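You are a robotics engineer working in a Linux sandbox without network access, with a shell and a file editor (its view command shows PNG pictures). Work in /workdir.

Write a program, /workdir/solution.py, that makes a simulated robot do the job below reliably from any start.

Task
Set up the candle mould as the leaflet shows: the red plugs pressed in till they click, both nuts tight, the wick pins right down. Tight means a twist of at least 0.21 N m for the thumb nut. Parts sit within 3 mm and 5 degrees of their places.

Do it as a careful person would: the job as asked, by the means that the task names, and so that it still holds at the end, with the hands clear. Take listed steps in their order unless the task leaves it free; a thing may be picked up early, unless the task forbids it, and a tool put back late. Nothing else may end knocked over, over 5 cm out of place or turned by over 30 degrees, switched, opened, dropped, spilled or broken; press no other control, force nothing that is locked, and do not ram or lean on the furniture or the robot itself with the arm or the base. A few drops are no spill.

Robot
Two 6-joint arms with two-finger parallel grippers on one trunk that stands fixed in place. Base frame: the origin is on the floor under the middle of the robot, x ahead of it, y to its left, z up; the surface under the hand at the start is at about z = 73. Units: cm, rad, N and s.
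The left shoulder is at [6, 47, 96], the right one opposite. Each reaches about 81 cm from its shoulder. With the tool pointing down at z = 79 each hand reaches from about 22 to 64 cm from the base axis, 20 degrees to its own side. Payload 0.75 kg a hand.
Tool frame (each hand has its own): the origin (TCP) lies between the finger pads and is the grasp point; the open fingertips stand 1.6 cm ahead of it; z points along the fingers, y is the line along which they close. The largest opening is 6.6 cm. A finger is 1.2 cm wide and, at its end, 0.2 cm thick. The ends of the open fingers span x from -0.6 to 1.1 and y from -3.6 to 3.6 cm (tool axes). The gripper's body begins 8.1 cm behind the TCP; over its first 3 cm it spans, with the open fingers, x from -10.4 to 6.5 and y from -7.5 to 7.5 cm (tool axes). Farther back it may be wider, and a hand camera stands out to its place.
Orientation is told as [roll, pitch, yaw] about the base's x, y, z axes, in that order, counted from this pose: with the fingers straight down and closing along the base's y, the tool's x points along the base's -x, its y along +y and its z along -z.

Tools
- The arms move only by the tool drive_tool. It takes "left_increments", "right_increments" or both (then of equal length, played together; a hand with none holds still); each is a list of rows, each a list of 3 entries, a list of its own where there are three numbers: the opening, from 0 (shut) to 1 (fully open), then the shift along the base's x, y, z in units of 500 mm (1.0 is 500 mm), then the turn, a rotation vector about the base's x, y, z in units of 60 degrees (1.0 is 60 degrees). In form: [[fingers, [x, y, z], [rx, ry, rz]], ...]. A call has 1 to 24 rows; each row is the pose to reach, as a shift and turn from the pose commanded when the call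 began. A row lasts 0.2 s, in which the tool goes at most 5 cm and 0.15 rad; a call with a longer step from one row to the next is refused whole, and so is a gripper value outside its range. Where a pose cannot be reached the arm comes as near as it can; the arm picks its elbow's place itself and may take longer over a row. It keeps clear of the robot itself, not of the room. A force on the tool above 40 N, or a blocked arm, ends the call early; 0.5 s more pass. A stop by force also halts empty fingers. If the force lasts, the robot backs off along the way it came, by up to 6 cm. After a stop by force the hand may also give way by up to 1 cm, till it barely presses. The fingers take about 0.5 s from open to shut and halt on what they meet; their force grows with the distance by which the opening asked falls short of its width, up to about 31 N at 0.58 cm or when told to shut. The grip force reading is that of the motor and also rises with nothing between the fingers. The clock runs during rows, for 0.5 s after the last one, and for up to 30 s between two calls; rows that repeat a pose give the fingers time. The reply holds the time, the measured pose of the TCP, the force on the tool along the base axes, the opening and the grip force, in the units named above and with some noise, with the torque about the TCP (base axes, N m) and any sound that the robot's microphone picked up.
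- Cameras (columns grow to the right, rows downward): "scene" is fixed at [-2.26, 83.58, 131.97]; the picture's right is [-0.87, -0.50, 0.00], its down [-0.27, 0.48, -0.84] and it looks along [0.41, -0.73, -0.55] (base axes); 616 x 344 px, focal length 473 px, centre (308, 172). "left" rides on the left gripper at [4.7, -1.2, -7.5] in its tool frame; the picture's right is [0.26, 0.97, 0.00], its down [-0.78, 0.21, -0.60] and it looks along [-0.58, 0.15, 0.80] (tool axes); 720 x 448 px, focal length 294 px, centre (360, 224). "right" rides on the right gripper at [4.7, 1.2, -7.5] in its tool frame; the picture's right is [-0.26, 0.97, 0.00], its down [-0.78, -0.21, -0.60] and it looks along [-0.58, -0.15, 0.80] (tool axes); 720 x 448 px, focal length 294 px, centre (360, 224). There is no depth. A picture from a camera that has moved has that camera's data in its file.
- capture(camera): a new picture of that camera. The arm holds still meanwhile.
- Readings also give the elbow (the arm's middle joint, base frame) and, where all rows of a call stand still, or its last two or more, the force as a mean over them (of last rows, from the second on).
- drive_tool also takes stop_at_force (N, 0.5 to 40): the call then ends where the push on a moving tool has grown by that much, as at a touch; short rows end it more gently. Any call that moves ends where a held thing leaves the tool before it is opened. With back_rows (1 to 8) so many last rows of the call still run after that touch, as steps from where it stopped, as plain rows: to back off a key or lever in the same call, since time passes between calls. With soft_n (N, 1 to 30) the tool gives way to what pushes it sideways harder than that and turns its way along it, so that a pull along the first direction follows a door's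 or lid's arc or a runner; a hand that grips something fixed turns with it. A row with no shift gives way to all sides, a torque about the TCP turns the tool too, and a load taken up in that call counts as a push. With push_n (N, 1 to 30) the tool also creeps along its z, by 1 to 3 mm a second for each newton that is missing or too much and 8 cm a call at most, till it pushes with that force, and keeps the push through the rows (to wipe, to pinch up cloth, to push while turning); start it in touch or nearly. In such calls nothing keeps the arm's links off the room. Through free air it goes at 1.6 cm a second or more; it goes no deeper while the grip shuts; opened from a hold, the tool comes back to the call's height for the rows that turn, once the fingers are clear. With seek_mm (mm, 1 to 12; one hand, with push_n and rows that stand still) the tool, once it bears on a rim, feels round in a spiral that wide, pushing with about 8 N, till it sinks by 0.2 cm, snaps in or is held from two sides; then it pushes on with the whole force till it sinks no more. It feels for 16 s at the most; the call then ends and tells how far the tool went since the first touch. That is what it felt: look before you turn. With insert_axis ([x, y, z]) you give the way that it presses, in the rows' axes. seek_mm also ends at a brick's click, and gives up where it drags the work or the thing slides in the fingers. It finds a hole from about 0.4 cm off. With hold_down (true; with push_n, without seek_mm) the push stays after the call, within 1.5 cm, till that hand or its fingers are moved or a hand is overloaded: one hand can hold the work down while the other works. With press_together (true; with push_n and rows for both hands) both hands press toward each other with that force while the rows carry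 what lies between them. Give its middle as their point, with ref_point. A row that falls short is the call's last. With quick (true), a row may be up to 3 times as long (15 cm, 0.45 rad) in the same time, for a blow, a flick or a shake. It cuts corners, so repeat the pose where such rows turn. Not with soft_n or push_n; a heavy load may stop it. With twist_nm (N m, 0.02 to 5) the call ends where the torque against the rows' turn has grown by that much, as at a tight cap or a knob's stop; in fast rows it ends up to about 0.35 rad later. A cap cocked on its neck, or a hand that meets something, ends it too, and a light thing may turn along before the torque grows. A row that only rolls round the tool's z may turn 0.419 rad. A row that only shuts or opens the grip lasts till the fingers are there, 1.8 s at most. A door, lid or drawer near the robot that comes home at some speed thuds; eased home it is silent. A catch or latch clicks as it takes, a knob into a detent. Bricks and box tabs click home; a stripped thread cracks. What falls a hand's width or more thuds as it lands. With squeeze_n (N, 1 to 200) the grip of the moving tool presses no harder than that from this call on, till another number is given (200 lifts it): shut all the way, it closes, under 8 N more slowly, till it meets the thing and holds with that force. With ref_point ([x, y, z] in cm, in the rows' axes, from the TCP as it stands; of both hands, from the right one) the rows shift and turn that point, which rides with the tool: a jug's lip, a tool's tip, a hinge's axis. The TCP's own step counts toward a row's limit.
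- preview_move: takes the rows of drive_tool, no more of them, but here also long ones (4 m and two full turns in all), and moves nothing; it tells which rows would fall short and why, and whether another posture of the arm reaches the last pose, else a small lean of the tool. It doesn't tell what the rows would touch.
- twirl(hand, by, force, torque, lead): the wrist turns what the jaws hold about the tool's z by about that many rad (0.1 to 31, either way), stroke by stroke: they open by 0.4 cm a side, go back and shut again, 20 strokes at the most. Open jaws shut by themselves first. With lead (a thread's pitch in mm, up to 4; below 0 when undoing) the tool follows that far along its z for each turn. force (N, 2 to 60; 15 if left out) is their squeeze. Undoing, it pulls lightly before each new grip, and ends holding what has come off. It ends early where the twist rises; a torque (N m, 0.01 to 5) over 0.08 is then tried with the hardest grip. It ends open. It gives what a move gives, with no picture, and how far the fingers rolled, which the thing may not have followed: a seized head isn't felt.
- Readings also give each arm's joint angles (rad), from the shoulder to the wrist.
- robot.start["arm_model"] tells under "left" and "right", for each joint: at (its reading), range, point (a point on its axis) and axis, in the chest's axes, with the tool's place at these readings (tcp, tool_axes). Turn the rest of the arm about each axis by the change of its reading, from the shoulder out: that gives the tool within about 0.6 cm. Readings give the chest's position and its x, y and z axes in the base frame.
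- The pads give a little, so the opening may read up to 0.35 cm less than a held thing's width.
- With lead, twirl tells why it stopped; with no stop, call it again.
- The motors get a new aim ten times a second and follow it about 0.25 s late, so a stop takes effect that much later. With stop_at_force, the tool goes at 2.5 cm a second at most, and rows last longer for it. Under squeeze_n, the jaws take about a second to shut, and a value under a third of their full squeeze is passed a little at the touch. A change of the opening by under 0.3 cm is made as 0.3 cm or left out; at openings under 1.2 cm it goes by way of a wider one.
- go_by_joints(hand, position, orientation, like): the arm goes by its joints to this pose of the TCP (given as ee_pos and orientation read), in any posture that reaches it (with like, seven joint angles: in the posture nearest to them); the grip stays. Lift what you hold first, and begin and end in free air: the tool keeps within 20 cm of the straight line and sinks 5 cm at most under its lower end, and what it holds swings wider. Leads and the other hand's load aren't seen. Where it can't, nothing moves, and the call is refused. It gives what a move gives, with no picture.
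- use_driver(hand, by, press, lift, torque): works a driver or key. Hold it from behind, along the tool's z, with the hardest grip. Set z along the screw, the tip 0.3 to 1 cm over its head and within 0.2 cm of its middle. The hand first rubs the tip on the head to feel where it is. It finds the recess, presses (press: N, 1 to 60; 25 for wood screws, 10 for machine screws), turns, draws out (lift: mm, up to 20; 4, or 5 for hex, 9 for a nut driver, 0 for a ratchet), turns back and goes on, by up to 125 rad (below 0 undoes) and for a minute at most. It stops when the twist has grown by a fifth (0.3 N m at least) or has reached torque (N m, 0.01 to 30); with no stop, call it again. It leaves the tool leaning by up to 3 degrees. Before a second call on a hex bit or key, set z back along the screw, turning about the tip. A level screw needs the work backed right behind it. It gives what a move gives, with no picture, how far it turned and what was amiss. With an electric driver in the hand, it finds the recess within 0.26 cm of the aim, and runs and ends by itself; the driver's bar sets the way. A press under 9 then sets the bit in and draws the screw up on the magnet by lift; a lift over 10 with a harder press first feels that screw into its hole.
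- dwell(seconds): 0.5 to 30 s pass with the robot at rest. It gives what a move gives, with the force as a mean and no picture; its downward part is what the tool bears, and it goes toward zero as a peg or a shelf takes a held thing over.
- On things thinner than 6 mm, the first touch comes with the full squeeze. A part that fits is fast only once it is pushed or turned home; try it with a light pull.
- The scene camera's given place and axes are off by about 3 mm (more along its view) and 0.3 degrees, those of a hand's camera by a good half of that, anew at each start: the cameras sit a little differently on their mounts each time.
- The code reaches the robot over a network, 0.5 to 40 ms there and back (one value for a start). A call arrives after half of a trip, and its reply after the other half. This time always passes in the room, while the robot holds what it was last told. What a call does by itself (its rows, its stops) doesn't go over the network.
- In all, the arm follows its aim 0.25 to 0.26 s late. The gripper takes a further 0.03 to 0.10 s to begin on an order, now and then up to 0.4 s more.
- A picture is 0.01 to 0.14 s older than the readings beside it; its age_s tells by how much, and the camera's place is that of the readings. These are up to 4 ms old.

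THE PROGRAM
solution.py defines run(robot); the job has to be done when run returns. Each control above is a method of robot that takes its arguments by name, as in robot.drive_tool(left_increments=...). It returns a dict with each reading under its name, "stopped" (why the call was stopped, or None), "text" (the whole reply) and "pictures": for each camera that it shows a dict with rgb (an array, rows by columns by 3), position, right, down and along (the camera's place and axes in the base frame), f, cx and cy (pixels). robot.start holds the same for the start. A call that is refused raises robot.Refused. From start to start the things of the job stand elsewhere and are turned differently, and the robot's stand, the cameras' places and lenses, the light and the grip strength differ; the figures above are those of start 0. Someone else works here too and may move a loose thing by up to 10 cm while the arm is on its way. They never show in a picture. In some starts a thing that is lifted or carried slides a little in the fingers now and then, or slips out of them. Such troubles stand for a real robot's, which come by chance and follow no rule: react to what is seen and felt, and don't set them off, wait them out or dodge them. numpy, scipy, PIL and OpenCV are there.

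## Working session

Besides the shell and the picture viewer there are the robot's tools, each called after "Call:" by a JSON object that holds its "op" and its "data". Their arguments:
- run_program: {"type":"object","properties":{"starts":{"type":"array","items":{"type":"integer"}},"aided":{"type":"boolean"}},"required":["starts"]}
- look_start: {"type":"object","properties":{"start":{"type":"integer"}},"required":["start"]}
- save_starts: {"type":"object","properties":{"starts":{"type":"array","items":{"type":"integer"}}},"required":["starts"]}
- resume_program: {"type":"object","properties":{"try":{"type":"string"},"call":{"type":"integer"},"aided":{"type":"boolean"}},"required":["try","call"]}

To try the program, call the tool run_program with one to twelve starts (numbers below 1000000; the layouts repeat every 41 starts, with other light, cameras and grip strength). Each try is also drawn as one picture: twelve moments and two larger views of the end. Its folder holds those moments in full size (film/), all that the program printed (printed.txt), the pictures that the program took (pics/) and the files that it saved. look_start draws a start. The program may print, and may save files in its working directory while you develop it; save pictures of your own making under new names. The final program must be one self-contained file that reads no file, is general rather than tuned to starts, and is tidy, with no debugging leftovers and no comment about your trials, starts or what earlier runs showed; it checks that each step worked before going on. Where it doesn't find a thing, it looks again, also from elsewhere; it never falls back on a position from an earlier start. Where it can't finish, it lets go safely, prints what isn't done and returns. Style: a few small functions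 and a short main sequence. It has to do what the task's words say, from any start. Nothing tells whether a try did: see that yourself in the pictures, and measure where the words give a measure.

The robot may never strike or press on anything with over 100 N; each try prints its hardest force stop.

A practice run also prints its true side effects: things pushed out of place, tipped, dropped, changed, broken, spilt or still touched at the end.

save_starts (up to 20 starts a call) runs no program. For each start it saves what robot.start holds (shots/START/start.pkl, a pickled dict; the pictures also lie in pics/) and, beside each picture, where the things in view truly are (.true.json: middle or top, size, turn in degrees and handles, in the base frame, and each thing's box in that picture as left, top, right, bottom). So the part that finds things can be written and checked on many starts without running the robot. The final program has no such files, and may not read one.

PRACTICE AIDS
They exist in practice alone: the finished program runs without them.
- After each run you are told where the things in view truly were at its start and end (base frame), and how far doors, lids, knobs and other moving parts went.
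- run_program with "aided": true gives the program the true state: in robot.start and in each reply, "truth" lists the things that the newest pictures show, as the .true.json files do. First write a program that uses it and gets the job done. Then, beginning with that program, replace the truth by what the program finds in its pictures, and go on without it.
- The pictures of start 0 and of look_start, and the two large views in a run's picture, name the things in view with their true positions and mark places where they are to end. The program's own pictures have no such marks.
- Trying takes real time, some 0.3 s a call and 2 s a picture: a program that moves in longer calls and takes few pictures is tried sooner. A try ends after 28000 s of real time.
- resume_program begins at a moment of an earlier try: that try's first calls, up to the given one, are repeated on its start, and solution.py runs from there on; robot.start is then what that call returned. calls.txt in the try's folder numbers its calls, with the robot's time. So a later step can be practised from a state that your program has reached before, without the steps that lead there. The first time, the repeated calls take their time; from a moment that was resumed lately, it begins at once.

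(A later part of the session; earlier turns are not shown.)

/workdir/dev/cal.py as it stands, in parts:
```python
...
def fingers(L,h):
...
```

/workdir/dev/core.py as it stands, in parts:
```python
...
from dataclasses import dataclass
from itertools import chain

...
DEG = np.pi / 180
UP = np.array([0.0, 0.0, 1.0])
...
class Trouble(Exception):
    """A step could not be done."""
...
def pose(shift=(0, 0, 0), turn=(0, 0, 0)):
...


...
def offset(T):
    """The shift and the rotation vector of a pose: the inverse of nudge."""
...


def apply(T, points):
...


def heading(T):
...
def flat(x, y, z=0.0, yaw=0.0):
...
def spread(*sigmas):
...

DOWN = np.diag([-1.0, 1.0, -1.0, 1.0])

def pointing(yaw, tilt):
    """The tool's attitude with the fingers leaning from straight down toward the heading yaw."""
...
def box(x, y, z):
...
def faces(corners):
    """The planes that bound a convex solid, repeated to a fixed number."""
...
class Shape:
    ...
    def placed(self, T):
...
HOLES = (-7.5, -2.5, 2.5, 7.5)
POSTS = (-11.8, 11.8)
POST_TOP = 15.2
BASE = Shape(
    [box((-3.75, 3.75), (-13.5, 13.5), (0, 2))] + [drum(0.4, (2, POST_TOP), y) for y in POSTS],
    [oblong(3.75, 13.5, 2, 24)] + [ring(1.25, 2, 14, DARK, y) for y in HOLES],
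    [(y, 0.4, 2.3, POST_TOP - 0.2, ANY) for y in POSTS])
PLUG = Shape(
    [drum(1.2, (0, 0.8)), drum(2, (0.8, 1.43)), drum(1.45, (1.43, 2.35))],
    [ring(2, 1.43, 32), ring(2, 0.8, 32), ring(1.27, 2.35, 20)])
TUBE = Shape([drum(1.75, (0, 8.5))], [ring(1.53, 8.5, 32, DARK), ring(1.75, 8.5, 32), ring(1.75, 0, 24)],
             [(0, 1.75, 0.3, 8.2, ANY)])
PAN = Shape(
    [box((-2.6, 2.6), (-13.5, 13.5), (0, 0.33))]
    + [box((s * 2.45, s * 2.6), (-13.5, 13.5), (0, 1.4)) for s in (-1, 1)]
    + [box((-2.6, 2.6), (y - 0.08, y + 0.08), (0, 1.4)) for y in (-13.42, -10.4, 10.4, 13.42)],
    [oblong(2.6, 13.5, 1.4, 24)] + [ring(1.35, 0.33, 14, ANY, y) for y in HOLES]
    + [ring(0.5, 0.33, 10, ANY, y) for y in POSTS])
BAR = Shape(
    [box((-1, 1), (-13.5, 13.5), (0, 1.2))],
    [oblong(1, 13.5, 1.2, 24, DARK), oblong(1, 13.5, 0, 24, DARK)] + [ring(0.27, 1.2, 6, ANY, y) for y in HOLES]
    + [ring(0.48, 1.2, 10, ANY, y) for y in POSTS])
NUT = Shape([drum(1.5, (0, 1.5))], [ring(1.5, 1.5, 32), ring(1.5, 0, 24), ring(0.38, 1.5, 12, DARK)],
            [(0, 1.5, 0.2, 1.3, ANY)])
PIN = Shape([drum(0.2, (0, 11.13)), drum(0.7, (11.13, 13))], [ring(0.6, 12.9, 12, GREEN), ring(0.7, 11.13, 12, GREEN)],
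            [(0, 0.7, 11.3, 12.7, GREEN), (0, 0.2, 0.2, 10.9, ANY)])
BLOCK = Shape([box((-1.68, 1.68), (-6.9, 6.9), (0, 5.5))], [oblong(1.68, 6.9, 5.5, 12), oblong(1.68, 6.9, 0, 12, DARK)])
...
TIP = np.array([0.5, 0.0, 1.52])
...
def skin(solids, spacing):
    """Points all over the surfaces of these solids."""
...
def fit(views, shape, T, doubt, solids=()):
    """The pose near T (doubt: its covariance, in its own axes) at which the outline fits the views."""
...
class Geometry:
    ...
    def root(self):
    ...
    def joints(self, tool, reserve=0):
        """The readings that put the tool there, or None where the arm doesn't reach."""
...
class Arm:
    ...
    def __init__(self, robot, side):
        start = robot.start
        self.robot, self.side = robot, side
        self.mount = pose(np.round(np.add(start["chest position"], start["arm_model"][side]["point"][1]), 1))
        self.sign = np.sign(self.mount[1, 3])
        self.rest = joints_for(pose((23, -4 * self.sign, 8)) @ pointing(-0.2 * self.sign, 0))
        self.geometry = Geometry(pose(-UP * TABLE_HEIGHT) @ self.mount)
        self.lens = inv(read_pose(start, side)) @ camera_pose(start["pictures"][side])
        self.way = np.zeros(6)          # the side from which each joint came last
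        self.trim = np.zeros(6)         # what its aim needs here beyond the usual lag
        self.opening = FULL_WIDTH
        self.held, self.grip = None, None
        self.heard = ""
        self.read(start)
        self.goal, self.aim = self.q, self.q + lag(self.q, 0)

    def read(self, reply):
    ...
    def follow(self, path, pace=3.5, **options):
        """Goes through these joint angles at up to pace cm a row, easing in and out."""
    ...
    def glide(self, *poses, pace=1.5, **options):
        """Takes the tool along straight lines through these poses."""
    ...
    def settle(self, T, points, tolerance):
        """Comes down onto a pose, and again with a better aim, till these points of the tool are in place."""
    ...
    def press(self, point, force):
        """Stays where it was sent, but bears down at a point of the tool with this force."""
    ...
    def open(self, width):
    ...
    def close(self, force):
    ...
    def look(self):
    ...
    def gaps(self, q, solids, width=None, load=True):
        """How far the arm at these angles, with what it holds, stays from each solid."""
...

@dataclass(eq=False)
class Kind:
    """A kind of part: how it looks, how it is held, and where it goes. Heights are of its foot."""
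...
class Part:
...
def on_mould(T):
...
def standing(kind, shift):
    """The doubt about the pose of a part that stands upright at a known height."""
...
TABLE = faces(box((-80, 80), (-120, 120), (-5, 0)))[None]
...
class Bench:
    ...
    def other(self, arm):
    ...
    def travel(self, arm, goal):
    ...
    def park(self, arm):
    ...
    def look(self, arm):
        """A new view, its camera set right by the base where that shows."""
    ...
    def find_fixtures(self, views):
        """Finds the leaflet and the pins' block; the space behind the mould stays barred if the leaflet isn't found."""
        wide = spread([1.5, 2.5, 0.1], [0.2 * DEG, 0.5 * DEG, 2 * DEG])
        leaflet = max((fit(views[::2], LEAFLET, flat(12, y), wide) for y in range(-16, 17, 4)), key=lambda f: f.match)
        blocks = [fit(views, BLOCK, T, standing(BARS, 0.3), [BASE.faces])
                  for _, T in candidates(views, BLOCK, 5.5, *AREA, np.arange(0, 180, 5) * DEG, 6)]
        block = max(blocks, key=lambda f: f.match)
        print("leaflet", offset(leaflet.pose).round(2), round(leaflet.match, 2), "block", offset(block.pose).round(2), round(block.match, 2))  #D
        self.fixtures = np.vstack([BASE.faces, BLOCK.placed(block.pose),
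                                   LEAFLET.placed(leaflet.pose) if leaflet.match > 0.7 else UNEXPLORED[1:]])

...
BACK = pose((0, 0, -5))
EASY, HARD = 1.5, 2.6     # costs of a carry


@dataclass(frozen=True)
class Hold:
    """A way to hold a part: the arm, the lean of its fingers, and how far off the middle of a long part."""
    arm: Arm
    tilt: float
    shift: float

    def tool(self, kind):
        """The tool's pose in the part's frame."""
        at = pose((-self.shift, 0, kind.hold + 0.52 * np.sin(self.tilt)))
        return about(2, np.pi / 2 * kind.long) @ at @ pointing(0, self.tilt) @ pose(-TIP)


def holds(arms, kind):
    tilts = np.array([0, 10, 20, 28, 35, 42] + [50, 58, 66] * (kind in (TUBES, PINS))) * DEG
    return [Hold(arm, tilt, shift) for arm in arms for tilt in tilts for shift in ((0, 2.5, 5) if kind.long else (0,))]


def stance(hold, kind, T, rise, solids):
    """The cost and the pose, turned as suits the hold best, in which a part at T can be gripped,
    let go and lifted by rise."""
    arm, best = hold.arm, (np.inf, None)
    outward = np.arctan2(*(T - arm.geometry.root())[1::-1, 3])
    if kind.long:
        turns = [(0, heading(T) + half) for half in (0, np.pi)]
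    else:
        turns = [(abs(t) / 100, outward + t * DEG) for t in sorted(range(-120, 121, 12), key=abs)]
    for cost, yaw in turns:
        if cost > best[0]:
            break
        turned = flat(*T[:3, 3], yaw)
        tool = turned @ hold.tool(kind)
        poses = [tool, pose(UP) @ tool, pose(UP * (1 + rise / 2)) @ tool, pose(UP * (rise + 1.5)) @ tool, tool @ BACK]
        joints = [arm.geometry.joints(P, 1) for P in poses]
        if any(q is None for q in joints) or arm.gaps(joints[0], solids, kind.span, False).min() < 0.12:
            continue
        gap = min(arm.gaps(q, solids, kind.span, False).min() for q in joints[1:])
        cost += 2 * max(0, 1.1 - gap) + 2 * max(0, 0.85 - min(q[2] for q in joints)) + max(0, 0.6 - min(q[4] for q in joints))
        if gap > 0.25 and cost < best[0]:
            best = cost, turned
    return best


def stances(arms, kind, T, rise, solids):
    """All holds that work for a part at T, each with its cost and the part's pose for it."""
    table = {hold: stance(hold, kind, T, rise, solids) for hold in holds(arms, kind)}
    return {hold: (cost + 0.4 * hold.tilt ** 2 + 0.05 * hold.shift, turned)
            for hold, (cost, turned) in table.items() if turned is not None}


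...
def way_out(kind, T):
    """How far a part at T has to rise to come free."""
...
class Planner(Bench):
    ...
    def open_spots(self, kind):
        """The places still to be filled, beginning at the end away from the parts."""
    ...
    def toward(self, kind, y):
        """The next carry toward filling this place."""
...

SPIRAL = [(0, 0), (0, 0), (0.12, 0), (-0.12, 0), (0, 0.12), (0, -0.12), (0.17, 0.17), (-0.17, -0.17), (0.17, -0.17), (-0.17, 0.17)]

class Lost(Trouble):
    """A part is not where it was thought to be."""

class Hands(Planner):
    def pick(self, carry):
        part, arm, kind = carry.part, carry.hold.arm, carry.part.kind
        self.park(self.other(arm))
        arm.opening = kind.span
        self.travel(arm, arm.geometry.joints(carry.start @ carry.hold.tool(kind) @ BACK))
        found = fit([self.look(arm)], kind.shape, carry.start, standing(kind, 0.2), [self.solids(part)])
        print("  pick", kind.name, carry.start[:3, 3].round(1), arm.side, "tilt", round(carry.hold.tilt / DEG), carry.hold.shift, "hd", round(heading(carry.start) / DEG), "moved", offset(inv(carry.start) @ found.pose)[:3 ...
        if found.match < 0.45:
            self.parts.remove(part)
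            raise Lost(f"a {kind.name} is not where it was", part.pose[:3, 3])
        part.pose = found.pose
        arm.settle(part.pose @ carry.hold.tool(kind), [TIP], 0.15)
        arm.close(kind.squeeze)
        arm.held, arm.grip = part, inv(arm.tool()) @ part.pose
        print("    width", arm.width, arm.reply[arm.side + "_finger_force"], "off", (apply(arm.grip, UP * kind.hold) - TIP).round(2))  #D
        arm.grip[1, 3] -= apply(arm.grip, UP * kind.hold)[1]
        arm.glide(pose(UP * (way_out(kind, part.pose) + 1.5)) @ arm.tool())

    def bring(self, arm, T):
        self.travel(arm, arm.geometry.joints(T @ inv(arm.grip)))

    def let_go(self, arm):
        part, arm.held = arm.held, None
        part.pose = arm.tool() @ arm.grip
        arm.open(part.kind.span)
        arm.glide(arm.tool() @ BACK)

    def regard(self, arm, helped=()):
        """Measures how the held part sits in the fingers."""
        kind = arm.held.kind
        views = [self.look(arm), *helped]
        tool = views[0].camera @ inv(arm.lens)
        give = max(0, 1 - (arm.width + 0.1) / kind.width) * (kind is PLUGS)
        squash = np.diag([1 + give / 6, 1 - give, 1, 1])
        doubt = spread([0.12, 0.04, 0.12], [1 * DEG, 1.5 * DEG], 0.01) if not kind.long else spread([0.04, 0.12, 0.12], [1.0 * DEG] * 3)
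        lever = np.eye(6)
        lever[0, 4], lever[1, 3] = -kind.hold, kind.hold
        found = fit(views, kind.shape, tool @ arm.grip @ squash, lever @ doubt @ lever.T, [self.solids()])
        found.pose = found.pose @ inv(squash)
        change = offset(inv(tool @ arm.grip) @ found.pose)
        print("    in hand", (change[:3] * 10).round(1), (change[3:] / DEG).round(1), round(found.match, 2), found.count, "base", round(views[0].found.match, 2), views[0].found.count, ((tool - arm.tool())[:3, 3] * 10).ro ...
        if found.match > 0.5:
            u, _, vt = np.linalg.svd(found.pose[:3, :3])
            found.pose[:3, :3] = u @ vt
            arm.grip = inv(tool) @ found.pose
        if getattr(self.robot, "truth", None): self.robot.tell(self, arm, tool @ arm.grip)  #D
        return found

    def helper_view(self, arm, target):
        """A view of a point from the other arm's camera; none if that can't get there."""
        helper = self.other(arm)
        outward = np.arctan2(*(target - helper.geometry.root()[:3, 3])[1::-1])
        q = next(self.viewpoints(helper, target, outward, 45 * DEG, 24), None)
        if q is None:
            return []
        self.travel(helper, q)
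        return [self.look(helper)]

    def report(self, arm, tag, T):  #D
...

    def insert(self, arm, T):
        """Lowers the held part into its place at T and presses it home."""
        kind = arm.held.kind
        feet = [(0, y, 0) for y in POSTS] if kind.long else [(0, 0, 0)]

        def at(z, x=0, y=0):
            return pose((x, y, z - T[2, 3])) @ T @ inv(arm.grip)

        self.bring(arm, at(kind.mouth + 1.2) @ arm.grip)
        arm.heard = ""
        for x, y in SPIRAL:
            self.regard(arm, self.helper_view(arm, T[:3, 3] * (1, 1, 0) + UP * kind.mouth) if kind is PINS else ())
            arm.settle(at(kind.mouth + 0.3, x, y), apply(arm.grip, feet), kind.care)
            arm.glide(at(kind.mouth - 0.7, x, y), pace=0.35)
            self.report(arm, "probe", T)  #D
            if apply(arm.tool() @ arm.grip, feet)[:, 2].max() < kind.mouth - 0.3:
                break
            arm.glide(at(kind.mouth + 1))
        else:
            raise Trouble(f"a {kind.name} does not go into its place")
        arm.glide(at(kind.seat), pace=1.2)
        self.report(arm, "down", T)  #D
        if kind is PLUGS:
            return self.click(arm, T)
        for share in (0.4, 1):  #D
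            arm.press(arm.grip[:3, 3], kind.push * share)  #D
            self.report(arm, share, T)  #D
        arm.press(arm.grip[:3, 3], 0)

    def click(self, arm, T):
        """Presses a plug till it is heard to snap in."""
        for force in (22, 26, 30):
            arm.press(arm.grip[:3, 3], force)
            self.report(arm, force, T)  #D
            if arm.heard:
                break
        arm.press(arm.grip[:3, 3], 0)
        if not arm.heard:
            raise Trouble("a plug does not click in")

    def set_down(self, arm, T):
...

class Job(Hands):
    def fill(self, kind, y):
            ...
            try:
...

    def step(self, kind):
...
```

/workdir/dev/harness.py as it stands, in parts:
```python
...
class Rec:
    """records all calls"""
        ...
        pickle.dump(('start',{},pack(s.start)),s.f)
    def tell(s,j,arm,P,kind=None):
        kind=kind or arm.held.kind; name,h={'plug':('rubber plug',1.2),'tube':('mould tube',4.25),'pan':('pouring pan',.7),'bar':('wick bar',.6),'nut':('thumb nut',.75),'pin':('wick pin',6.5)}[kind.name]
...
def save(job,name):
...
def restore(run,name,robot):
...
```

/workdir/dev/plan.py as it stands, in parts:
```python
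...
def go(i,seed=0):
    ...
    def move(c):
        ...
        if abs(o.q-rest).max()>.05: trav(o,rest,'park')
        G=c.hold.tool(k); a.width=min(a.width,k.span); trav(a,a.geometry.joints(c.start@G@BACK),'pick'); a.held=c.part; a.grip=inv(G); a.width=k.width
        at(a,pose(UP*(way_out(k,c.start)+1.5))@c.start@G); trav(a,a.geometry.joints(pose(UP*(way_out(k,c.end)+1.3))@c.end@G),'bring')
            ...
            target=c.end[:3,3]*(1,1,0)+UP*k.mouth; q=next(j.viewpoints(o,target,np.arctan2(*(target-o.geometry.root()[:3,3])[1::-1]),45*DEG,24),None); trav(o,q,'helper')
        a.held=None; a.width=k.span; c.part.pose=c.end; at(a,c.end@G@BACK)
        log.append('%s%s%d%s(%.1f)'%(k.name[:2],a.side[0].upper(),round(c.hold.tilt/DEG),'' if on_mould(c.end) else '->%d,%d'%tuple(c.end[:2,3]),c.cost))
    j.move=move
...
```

```bash
cd /workdir/src; python3 - <<'E'
def sub(f,a,b,n=1):
    s=open(f).read(); assert a in s,(f,a); open(f,'w').write(s.replace(a,b) if n==0 else s.replace(a,b,n))
def cut(f,a,b,new):
    s=open(f).read(); i=s.index(a); k=s.index(b,i) if b else len(s); open(f,'w').write(s[:i]+new+s[k:])
sub('a_geo.py','''DOWN = np.diag''','''def carried(doubt, T):
    """A doubt about a pose, given in the axes of T, in the axes that T is given in."""
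    R, lever = T[:3, :3], np.cross(np.eye(3), T[:3, 3])
    A = np.block([[R, lever @ R], [0 * R, R]])
    return A @ doubt @ A.T


DOWN = np.diag''')
sub('a_geo.py','''BOARD = ''','''STAND = faces(box((-30, 18.2), (-100, 100), (0, 83)))[None]     # the robot's own, in its base frame
BOARD = ''')
cut('d_bench.py','@dataclass(eq=False)\nclass Kind','@dataclass(eq=False)\nclass Part','''@dataclass(frozen=True)
class Grip:
    """Where the fingertips go on a part, their heading on it, how far they open, and how awkward that is."""
    point: tuple
    span: float
    yaw: float = 0.0
    cost: float = 0.0


def along(shifts, span):
    """Grips across a long part, so far off its middle."""
    return [Grip((0, -shift, 0.25), span, np.pi / 2, 0.015 * shift ** 2) for shift in shifts]


@dataclass(eq=False)
class Kind:
    """A kind of part: how it looks, how it is held, and where it goes. Heights are of its foot."""
    name: str
    shape: Shape
    level: float            # the height of its clearest edges
    tint: object            # a test of its colour, and
    patch: tuple            # the point of it that is tested
    width: float            # between the fingers
    grips: list
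    squeeze: float          # how hard they hold it
    spots: tuple            # its places along the mould
    mouth: float            # where it first meets its place
    seat: float             # where it ends
    push: float             # the force that seats it
    care: float             # how near it has to be aimed
    long: bool = False

    def __post_init__(self):
        self.skin = skin(self.shape.solids, 0.7)


PLUGS = Kind("plug", PLUG, 1.43, lambda r, g, b: g < 0.62 * r, (0, 0.9, 2.1),
             2.9, [Grip((0, 0, 1.5), 3.6)], 14, HOLES, 2.0, 1.2, 22, 0.1)
TUBES = Kind("tube", TUBE, 8.5, lambda r, g, b: r < 0.7, (0, 0, 8.5),
             3.5, [Grip((0, 0, 6.2), 4.4)], 30, HOLES, 3.6, 2.63, 5, 0.11)
PANS = Kind("pan", PAN, 1.4, lambda r, g, b: b > 0.65 * r, (0, 0, 0.33),
            5.2, along((0, 2.5, 5), 6.2) + [Grip((0, y, 0.55), 4.2, 0, 1.5) for y in (-11.9, 11.9)],
            30, (0,), POST_TOP, 11.13, 3, 0.09, True)
BARS = Kind("bar", BAR, 1.2, lambda r, g, b: g < 0.7, (0, 0, 1.2),
            2.0, along((0, 2.5, 5, 8, 11), 3.0), 30, (0,), POST_TOP, 12.53, 3, 0.07, True)
NUTS = Kind("nut", NUT, 1.5, lambda r, g, b: g > 0.62 * r, (0, 0.9, 1.5),
            2.9, [Grip((0, 0, 0.3), 4.0)], 20, POSTS, POST_TOP, 14.43, 4, 0.09)
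PINS = Kind("pin", PIN, 13.3, lambda r, g, b: g > 1.15 * r, (0, 0, 12.7),
            1.4, [Grip((0, 0, 11.5), 2.4)], 30, HOLES, 13.73, 2.6, 5, 0.07)
KINDS = PLUGS, TUBES, PANS, BARS, NUTS, PINS


''')
sub('d_bench.py','''        self.fixtures = np.vstack([BASE.faces, BLOCK.placed(block.pose),''','''        robot = np.mean([arm.geometry.root() @ inv(arm.mount) for arm in self.arms], 0)
        self.fixtures = np.vstack([BASE.faces, STAND @ inv(robot), BLOCK.placed(block.pose),''')
cut('e_plan.py','@dataclass(frozen=True)\nclass Hold','def stance(','''@dataclass(frozen=True)
class Hold:
    """A way to hold a part: the arm, the grip and the lean of the fingers."""
    arm: Arm
    grip: Grip
    tilt: float

    def tool(self):
        """The tool's pose in the part's frame."""
        return pose(self.grip.point + UP * 0.52 * abs(np.sin(self.tilt))) @ pointing(self.grip.yaw, self.tilt) @ pose(-TIP)

    def cost(self):
        return self.grip.cost + 0.4 * self.tilt ** 2 + 0.3 * (self.tilt < 0)


def holds(arms, kind):
    tilts = np.array([-30, -15, 0, 10, 20, 28, 35, 42] + [50, 58, 66] * (kind in (TUBES, PINS))) * DEG
    return [Hold(arm, grip, tilt) for arm in arms for grip in kind.grips for tilt in tilts]


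''')
sub('e_plan.py','hold.tool(kind)','hold.tool()',0)
sub('e_plan.py','kind.span','hold.grip.span',0)
sub('e_plan.py','cost + 0.4 * hold.tilt ** 2 + 0.05 * hold.shift','cost + hold.cost()')
sub('e_plan.py','pose(UP * (rise + 1.5)) @ tool','pose(UP * (rise + HOVER)) @ tool')
sub('e_plan.py','EASY, HARD','HOVER = 1.9         # how high a part is held over its place\nEASY, HARD')
sub('c_arm.py','self.held, self.grip = None, None','self.held, self.hold, self.grip = None, None, None')
cut('f_job.py','class Hands','    def helper_view','''class Hands(Planner):
    def pick(self, carry):
        part, hold, arm, kind = carry.part, carry.hold, carry.hold.arm, carry.part.kind
        self.park(self.other(arm))
        arm.opening = hold.grip.span
        self.travel(arm, arm.geometry.joints(carry.start @ hold.tool() @ BACK))
        found = fit([self.look(arm)], kind.shape, carry.start, standing(kind, 0.2), [self.solids(part)])
        print("  pick", kind.name, carry.start[:3, 3].round(1), arm.side, "tilt", round(hold.tilt / DEG), hold.grip.point[1], "hd", round(heading(carry.start) / DEG), "moved", offset(inv(carry.start) @ found.pose)[:3].round(2), round(found.match, 2), found.count, "to", carry.end[:3, 3].round(1), "hd", round(heading(carry.end) / DEG), "cost", round(carry.cost, 1), "t", arm.reply["time_s"])  #D
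        if found.match < 0.45:
            self.parts.remove(part)
            raise Lost(f"a {kind.name} is not where it was", part.pose[:3, 3])
        part.pose = found.pose
        arm.settle(part.pose @ hold.tool(), [TIP], 0.15)
        arm.close(kind.squeeze)
        arm.held, arm.hold, arm.grip = part, hold, inv(arm.tool()) @ part.pose
        print("    width", arm.width, arm.reply[arm.side + "_finger_force"], "off", (apply(arm.grip, hold.grip.point) - TIP).round(2))  #D
        arm.grip[1, 3] -= apply(arm.grip, hold.grip.point)[1]
        arm.glide(pose(UP * (way_out(kind, part.pose) + HOVER)) @ arm.tool())

    def bring(self, arm, T):
        self.travel(arm, arm.geometry.joints(T @ inv(arm.grip)))

    def let_go(self, arm):
        part, arm.held = arm.held, None
        part.pose = arm.tool() @ arm.grip
        arm.opening = arm.hold.grip.span
        arm.press(TIP, 0)
        arm.glide(arm.tool() @ BACK)

    def regard(self, arm, helped=()):
        """Measures how the held part sits in the fingers, where it may have slid."""
        kind = arm.held.kind
        views = [self.look(arm), *helped]
        tool = views[0].camera @ inv(arm.lens)
        give = max(0, 1 - (arm.width + 0.1) / kind.width) * (kind is PLUGS)
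        squash = np.diag([1 + give / 6, 1 - give, 1, 1])
        fits = []
        for slide in (0.12, 0.7):
            doubt = carried(spread([slide, 0.04, slide], np.array([1, 12 * slide, 1]) * DEG), inv(arm.grip) @ pose(TIP))
            fits.append(fit(views, kind.shape, tool @ arm.grip @ squash, doubt, [self.solids()]))
        found = fits[int(fits[1].match > fits[0].match + 0.1)]
        u, _, vt = np.linalg.svd((found.pose @ inv(squash))[:3, :3])
        found.pose[:3, :3] = u @ vt
        change = offset(inv(tool @ arm.grip) @ found.pose)  #D
        print("    in hand", (change[:3] * 10).round(1), (change[3:] / DEG).round(1), [round(float(f.match), 2) for f in fits], found.count, "base", [(round(float(v.found.match), 2), v.found.count) for v in views], ((tool - arm.tool())[:3, 3] * 10).round(1))  #D
        if found.match > 0.45:
            arm.grip = inv(tool) @ found.pose
        if getattr(self.robot, "truth", None): self.robot.tell(self, arm, tool @ arm.grip)  #D
        return found

''')
cut('f_job.py','    def insert','class Job','''    def insert(self, arm, T):
        """Lowers the held part into its place at T and presses it home."""
        kind = arm.held.kind
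        feet = [(0, y, 0) for y in POSTS] if kind.long else [(0, 0, 0)]

        def at(z, x=0, y=0):
            return pose((x, y, z - T[2, 3])) @ T @ inv(arm.grip)

        self.bring(arm, at(kind.mouth + HOVER) @ arm.grip)
        arm.heard = ""
        for x, y in SPIRAL:
            self.regard(arm, self.helper_view(arm, T[:3, 3] * (1, 1, 0) + UP * kind.mouth) if kind is PINS else ())
            arm.settle(at(kind.mouth + 0.3, x, y), apply(arm.grip, feet), kind.care)
            arm.glide(at(kind.mouth - 0.8, x, y), pace=0.35)
            self.report(arm, "probe", T)  #D
            if apply(arm.tool() @ arm.grip, feet)[:, 2].max() < kind.mouth - 0.3:
                break
            arm.glide(at(kind.mouth + 1))
        else:
            raise Trouble(f"a {kind.name} does not go into its place")
        arm.glide(at(kind.seat), pace=0.8)
        self.report(arm, "down", T)  #D
        for extra in (0, 4, 8):
            arm.press(arm.grip[:3, 3], kind.push + extra)
            self.report(arm, kind.push + extra, T)  #D
            if arm.heard or kind is not PLUGS and (arm.tool() @ arm.grip)[2, 3] < kind.seat + 0.15:
                break

    def set_down(self, arm, T):
        self.bring(arm, pose(UP * HOVER) @ T)
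        self.regard(arm)
        arm.settle(pose(UP * 0.2) @ T @ inv(arm.grip), [TIP], 0.2)
        arm.glide(pose(-UP * 0.2) @ T @ inv(arm.grip), pace=0.4)

    def check(self, arm, part, T):
        found = fit([self.look(arm)], part.kind.shape, T, spread([0.15, 0.15, 0.2], [1.5 * DEG] * 2, 0.01), [self.solids(part)])
        print("    check", (offset(inv(T) @ found.pose)[:3] * 10).round(1), (offset(inv(T) @ found.pose)[3:] / DEG).round(1), round(found.match, 2), found.count)  #D
        if getattr(self.robot, "truth", None): self.robot.tell(self, None, T, part.kind)  #D
        part.pose = T

    def move(self, carry):
        arm = carry.hold.arm
        self.pick(carry)
        (self.insert if on_mould(carry.end) else self.set_down)(arm, carry.end)
        self.let_go(arm)
        self.check(arm, carry.part, carry.end)

    def stroke(self, hold, nut):
        """The joint angles of the longest clockwise stroke that a hold can give a nut."""
        arm, solids, halves = hold.arm, np.vstack([TABLE, self.solids(nut)]), []
        outward = np.arctan2(*(nut.pose - arm.geometry.root())[1::-1, 3])
        for way in (1, -1):
            yaws = outward + way * np.arange(3, 140, 6) * DEG
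            path = (arm.geometry.joints(flat(*nut.pose[:2, 3], NUT_DOWN, yaw) @ hold.tool(), 1) for yaw in yaws)
            halves.append(list(takewhile(lambda q: q is not None and arm.gaps(q, solids, hold.grip.span).min() > 0.3, path)))
        return halves[0][::-1] + halves[1]

    def screw(self, nut):
        """Turns a nut down its post, stroke by stroke."""
        grips = [(Grip((-TIP[0], 0, 0.5), 5.2), 0)] + [(Grip((0, 0, 0.5), 5.2), t * DEG) for t in (10, 20, 28, 35, 42)]
        strokes = {Hold(arm, *grip): None for arm in self.arms for grip in grips}
        strokes = {hold: self.stroke(hold, nut) for hold in strokes}
        hold = max(strokes, key=lambda h: len(strokes[h]) * (1 - 0.5 * h.tilt))
        arm, path = hold.arm, strokes[hold]
        print("  screw", arm.side, round(hold.tilt / DEG), len(path) * 6, {(h.arm.side[0], round(h.tilt / DEG)): len(p) * 6 for h, p in strokes.items() if p})  #D
        middle = arm.geometry.tool(path[len(path) // 2])
        self.park(self.other(arm))
        arm.opening = hold.grip.span
        self.travel(arm, arm.geometry.joints(middle @ BACK))
        arm.settle(middle, [TIP], 0.2)
        back = path[len(path) // 2::-1]
        for count in range(int(50 / (len(path) * 6 * DEG))):
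            arm.follow(back)
            arm.close(15)
            self.robot.nut(self, arm, nut, hold, "shut")  #D
            try:
                arm.follow(path, twist_nm=0.15)
            except Stopped:
                self.robot.nut(self, arm, nut, hold, "stop", True)  #D
                return arm, hold, path
            self.robot.nut(self, arm, nut, hold, "turned", True)  #D
            arm.open(hold.grip.span)
            back = path[::-1]
        raise Trouble("a nut does not come tight")


''')
sub('f_job.py','SPIRAL =','NUT_DOWN = 13.73     # the height of a tight nut\'s foot\nSPIRAL =')
sub('a_geo.py','from itertools import chain','from itertools import chain, takewhile')
sub('../dev/plan.py','G=c.hold.tool(k); a.width=min(a.width,k.span)','G=c.hold.tool(); a.width=c.hold.grip.span')
sub('../dev/plan.py','a.width=k.span;','a.width=c.hold.grip.span;')
sub('../dev/plan.py','+1.5))','+HOVER))'); sub('../dev/plan.py','+1.3))','+HOVER))')
sub('../dev/plan.py','np.vstack([BASE.faces,','np.vstack([BASE.faces,STAND@pose((bx,by,73)),')
sub('../dev/plan.py',"round(c.hold.tilt/DEG),''","round(c.hold.tilt/DEG),('s%d'%c.hold.grip.point[1] if c.hold.grip.point[1] else '')+(''")
sub('../dev/plan.py',"tuple(c.end[:2,3]),c.cost","tuple(c.end[:2,3])),c.cost")
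sub('../dev/harness.py','''    def tell(''','''    def nut(s,j,arm,nut,hold,tag,truth=False):
        P=arm.tool()@np.linalg.inv(hold.tool()); r=arm.reply; h=arm.side
        print('     ',tag,r['time_s'],(P[:3,3]-(0,nut.pose[1,3],13.73)).round(2),round(core.heading(P)/core.DEG),'F',r[h+'_contact_force'],'T',r[h+'_ft_torque'],arm.width,r[h+'_finger_force'],arm.heard,end=' ')
        if truth and s.truth:
            s.capture(camera=h); print([(t['centre'],t['yaw']) for t in s.truth if t['name']=='thumb nut' and t['centre'][2]>76],end='')
        print()
    def tell(''')
E
../dev/mk.sh; cd ..; cat > solution.py <<'E'
import os
for v in ('OMP_NUM_THREADS','OPENBLAS_NUM_THREADS'): os.environ[v]='1'
import sys; sys.path.insert(0,'/workdir/dev')
from core import *
from harness import *
cv2.setNumThreads(1)
def tighten(j,r,nut,levels):
    arm,hold,path=j.screw(nut); save(j,'run%d'%nut.pose[1,3])
    for level in levels:
      for _ in range(3):
        arm.open(hold.grip.span); k=int(np.argmin([norm(q-arm.q) for q in path])); m=len(path)//2-3
        arm.follow(path[k:m-1:-1] if k>=m else path[k:m+1]); arm.close(200); r.nut(j,arm,nut,hold,'shut %g'%level)
        try: arm.follow(path[m:m+8],1.0,twist_nm=level)
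        except Stopped: r.nut(j,arm,nut,hold,'stop',True); break
        r.nut(j,arm,nut,hold,'free',True)
    arm.open(hold.grip.span); arm.glide(arm.tool()@BACK); nut.pose=flat(0,nut.pose[1,3],NUT_DOWN); j.check(arm,nut,nut.pose)
def run(robot):
    r=Rec(robot); so=sys.stdout; sys.stdout=open('log.txt','w',buffering=1)
    j=restore('018_start12','bar',r)
    try:
        for n,y in enumerate(j.open_spots(NUTS)):
            j.fill(NUTS,y); nut=[p for p in j.parts if p.kind is NUTS and p.home and abs(p.pose[1,3]-y)<1][0]; save(j,'on%d'%y)
            tighten(j,r,nut,[(.25,.3),(.25,.35,.5,.7,1.0)][n])
        save(j,'nut'); j.step(PINS); save(j,'pin')
    except Trouble as e:
        print('TROUBLE',e); print('TROUBLE',e,file=so); save(j,'trouble')
    finally: sys.stdout=so
E
cd dev; cat > dry.py <<'E'
from harness import *
from core import *
class R: pass
j=restore('018_start12','bar',R())
for y in j.open_spots(NUTS):
    c=j.toward(NUTS,y); print(c.cost,c.hold.arm.side,c.hold.tilt,c.start[:3,3],c.end[:3,3])
    nut=Part(NUTS,flat(0,y,14.43))
    print({(a.side,t):6*len(j.stroke(Hold(a,Grip((0,0,.5),5.2),t*DEG),nut)) for a in j.arms for t in (0,10,20,28,35,42)})
E
python3 dry.py; python3 plan.py "[29,3]"
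```

```text
0.09747757433174675 right 0.3490658503988659 [-15.57  11.45   0.05] [  0.   -11.8   14.43]
{('left', 0): 0, ('left', 10): 0, ('left', 20): 0, ('left', 28): 0, ('left', 35): 0, ('left', 42): 0, ('right', 0): 0, ('right', 10): 192, ('right', 20): 180, ('right', 28): 180, ('right', 35): 180, ('right', 42): 180}
0.5238700626714097 left 0.4886921905584123 [-15.57  11.45   0.05] [ 0.   11.8  14.43]
{('left', 0): 0, ('left', 10): 0, ('left', 20): 66, ('left', 28): 108, ('left', 35): 120, ('left', 42): 126, ('right', 0): 0, ('right', 10): 0, ('right', 20): 0, ('right', 28): 0, ('right', 35): 0, ('right', 42): 12}
29 (40, 5) 27s plL28(0.9) plL0(0.2) plL-15(1.7) plL35(2.0) tuL10(0.4) tuR20(0.6) tuR10(0.2) tuR0(0.4) paR20s11->-2,-30(3.1) paR28(0.2) baR42s-8->-12,-2(4.4) baL0(0.0) nuL28(0.8) nuL0(0.1) piR42(1.2) piR35(0.8) piR28(0.6) piR20(0.3)
   (made up plug )
   (made up plug )
   (made up pan )
3 (40, -5) 21s plL35(0.9) plL20(0.7) plL10(0.2) plL35(1.4) tuR10(0.4) tuR0(1.2) tuR0(0.1) tuR0(0.2) paL28(0.2) baR42s-8->-8,-26(3.1) baR10(0.0) nuL42(1.4) FAIL no way to bring a nut to its place
```

```bash
cd /workdir; ls; cat solution.py; wc -l src/*.py dev/*.py; cat dev/mk.sh
```

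```text
dev
mont.py
pics
runs
shots
solution.py
src
start0
stats.py
v
import os
for v in ('OMP_NUM_THREADS','OPENBLAS_NUM_THREADS'): os.environ[v]='1'
import sys; sys.path.insert(0,'/workdir/dev')
from core import *
from harness import *
cv2.setNumThreads(1)
def tighten(j,r,nut,levels):
    arm,hold,path=j.screw(nut); save(j,'run%d'%nut.pose[1,3])
    for level in levels:
      for _ in range(3):
        arm.open(hold.grip.span); k=int(np.argmin([norm(q-arm.q) for q in path])); m=len(path)//2-3
        arm.follow(path[k:m-1:-1] if k>=m else path[k:m+1]); arm.close(200); r.nut(j,arm,nut,hold,'shut %g'%level)
        try: arm.follow(path[m:m+8],1.0,twist_nm=level)
        except Stopped: r.nut(j,arm,nut,hold,'stop',True); break
        r.nut(j,arm,nut,hold,'free',True)
    arm.open(hold.grip.span); arm.glide(arm.tool()@BACK); nut.pose=flat(0,nut.pose[1,3],NUT_DOWN); j.check(arm,nut,nut.pose)
def run(robot):
    r=Rec(robot); so=sys.stdout; sys.stdout=open('log.txt','w',buffering=1)
    j=restore('018_start12','bar',r)
    try:
        for n,y in enumerate(j.open_spots(NUTS)):
            j.fill(NUTS,y); nut=[p for p in j.parts if p.kind is NUTS and p.home and abs(p.pose[1,3]-y)<1][0]; save(j,'on%d'%y)
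            tighten(j,r,nut,[(.25,.3),(.25,.35,.5,.7,1.0)][n])
        save(j,'nut'); j.step(PINS); save(j,'pin')
    except Trouble as e:
        print('TROUBLE',e); print('TROUBLE',e,file=so); save(j,'trouble')
    finally: sys.stdout=so
   244 src/a_geo.py
   158 src/b_see.py
   294 src/c_arm.py
   262 src/d_bench.py
   181 src/e_plan.py
   184 src/f_job.py
    72 dev/ba.py
   112 dev/cal.py
  1323 dev/core.py
     8 dev/dry.py
    19 dev/ds.py
    16 dev/fake.py
    41 dev/fing.py
    16 dev/fr.py
    17 dev/fr2.py
    19 dev/fr3.py
    65 dev/harness.py
    12 dev/ih.py
    21 dev/jl.py
    23 dev/kerr.py
    28 dev/kerr2.py
    26 dev/kin.py
    10 dev/ko.py
     8 dev/lg.py
    30 dev/lib0.py
    35 dev/lib1.py
    14 dev/pl2.py
    52 dev/plan.py
    11 dev/sheet.py
    15 dev/sol_pipeline.py
    24 dev/t1.py
    10 dev/t10.py
    16 dev/t2.py
    17 dev/t3.py
     5 dev/t4.py
    16 dev/t5.py
    14 dev/t6.py
    20 dev/t7.py
    18 dev/t8.py
    26 dev/t9.py
  3482 total
#!/bin/bash
cd /workdir/src && cat [a-z]_*.py > ../dev/core.py
```

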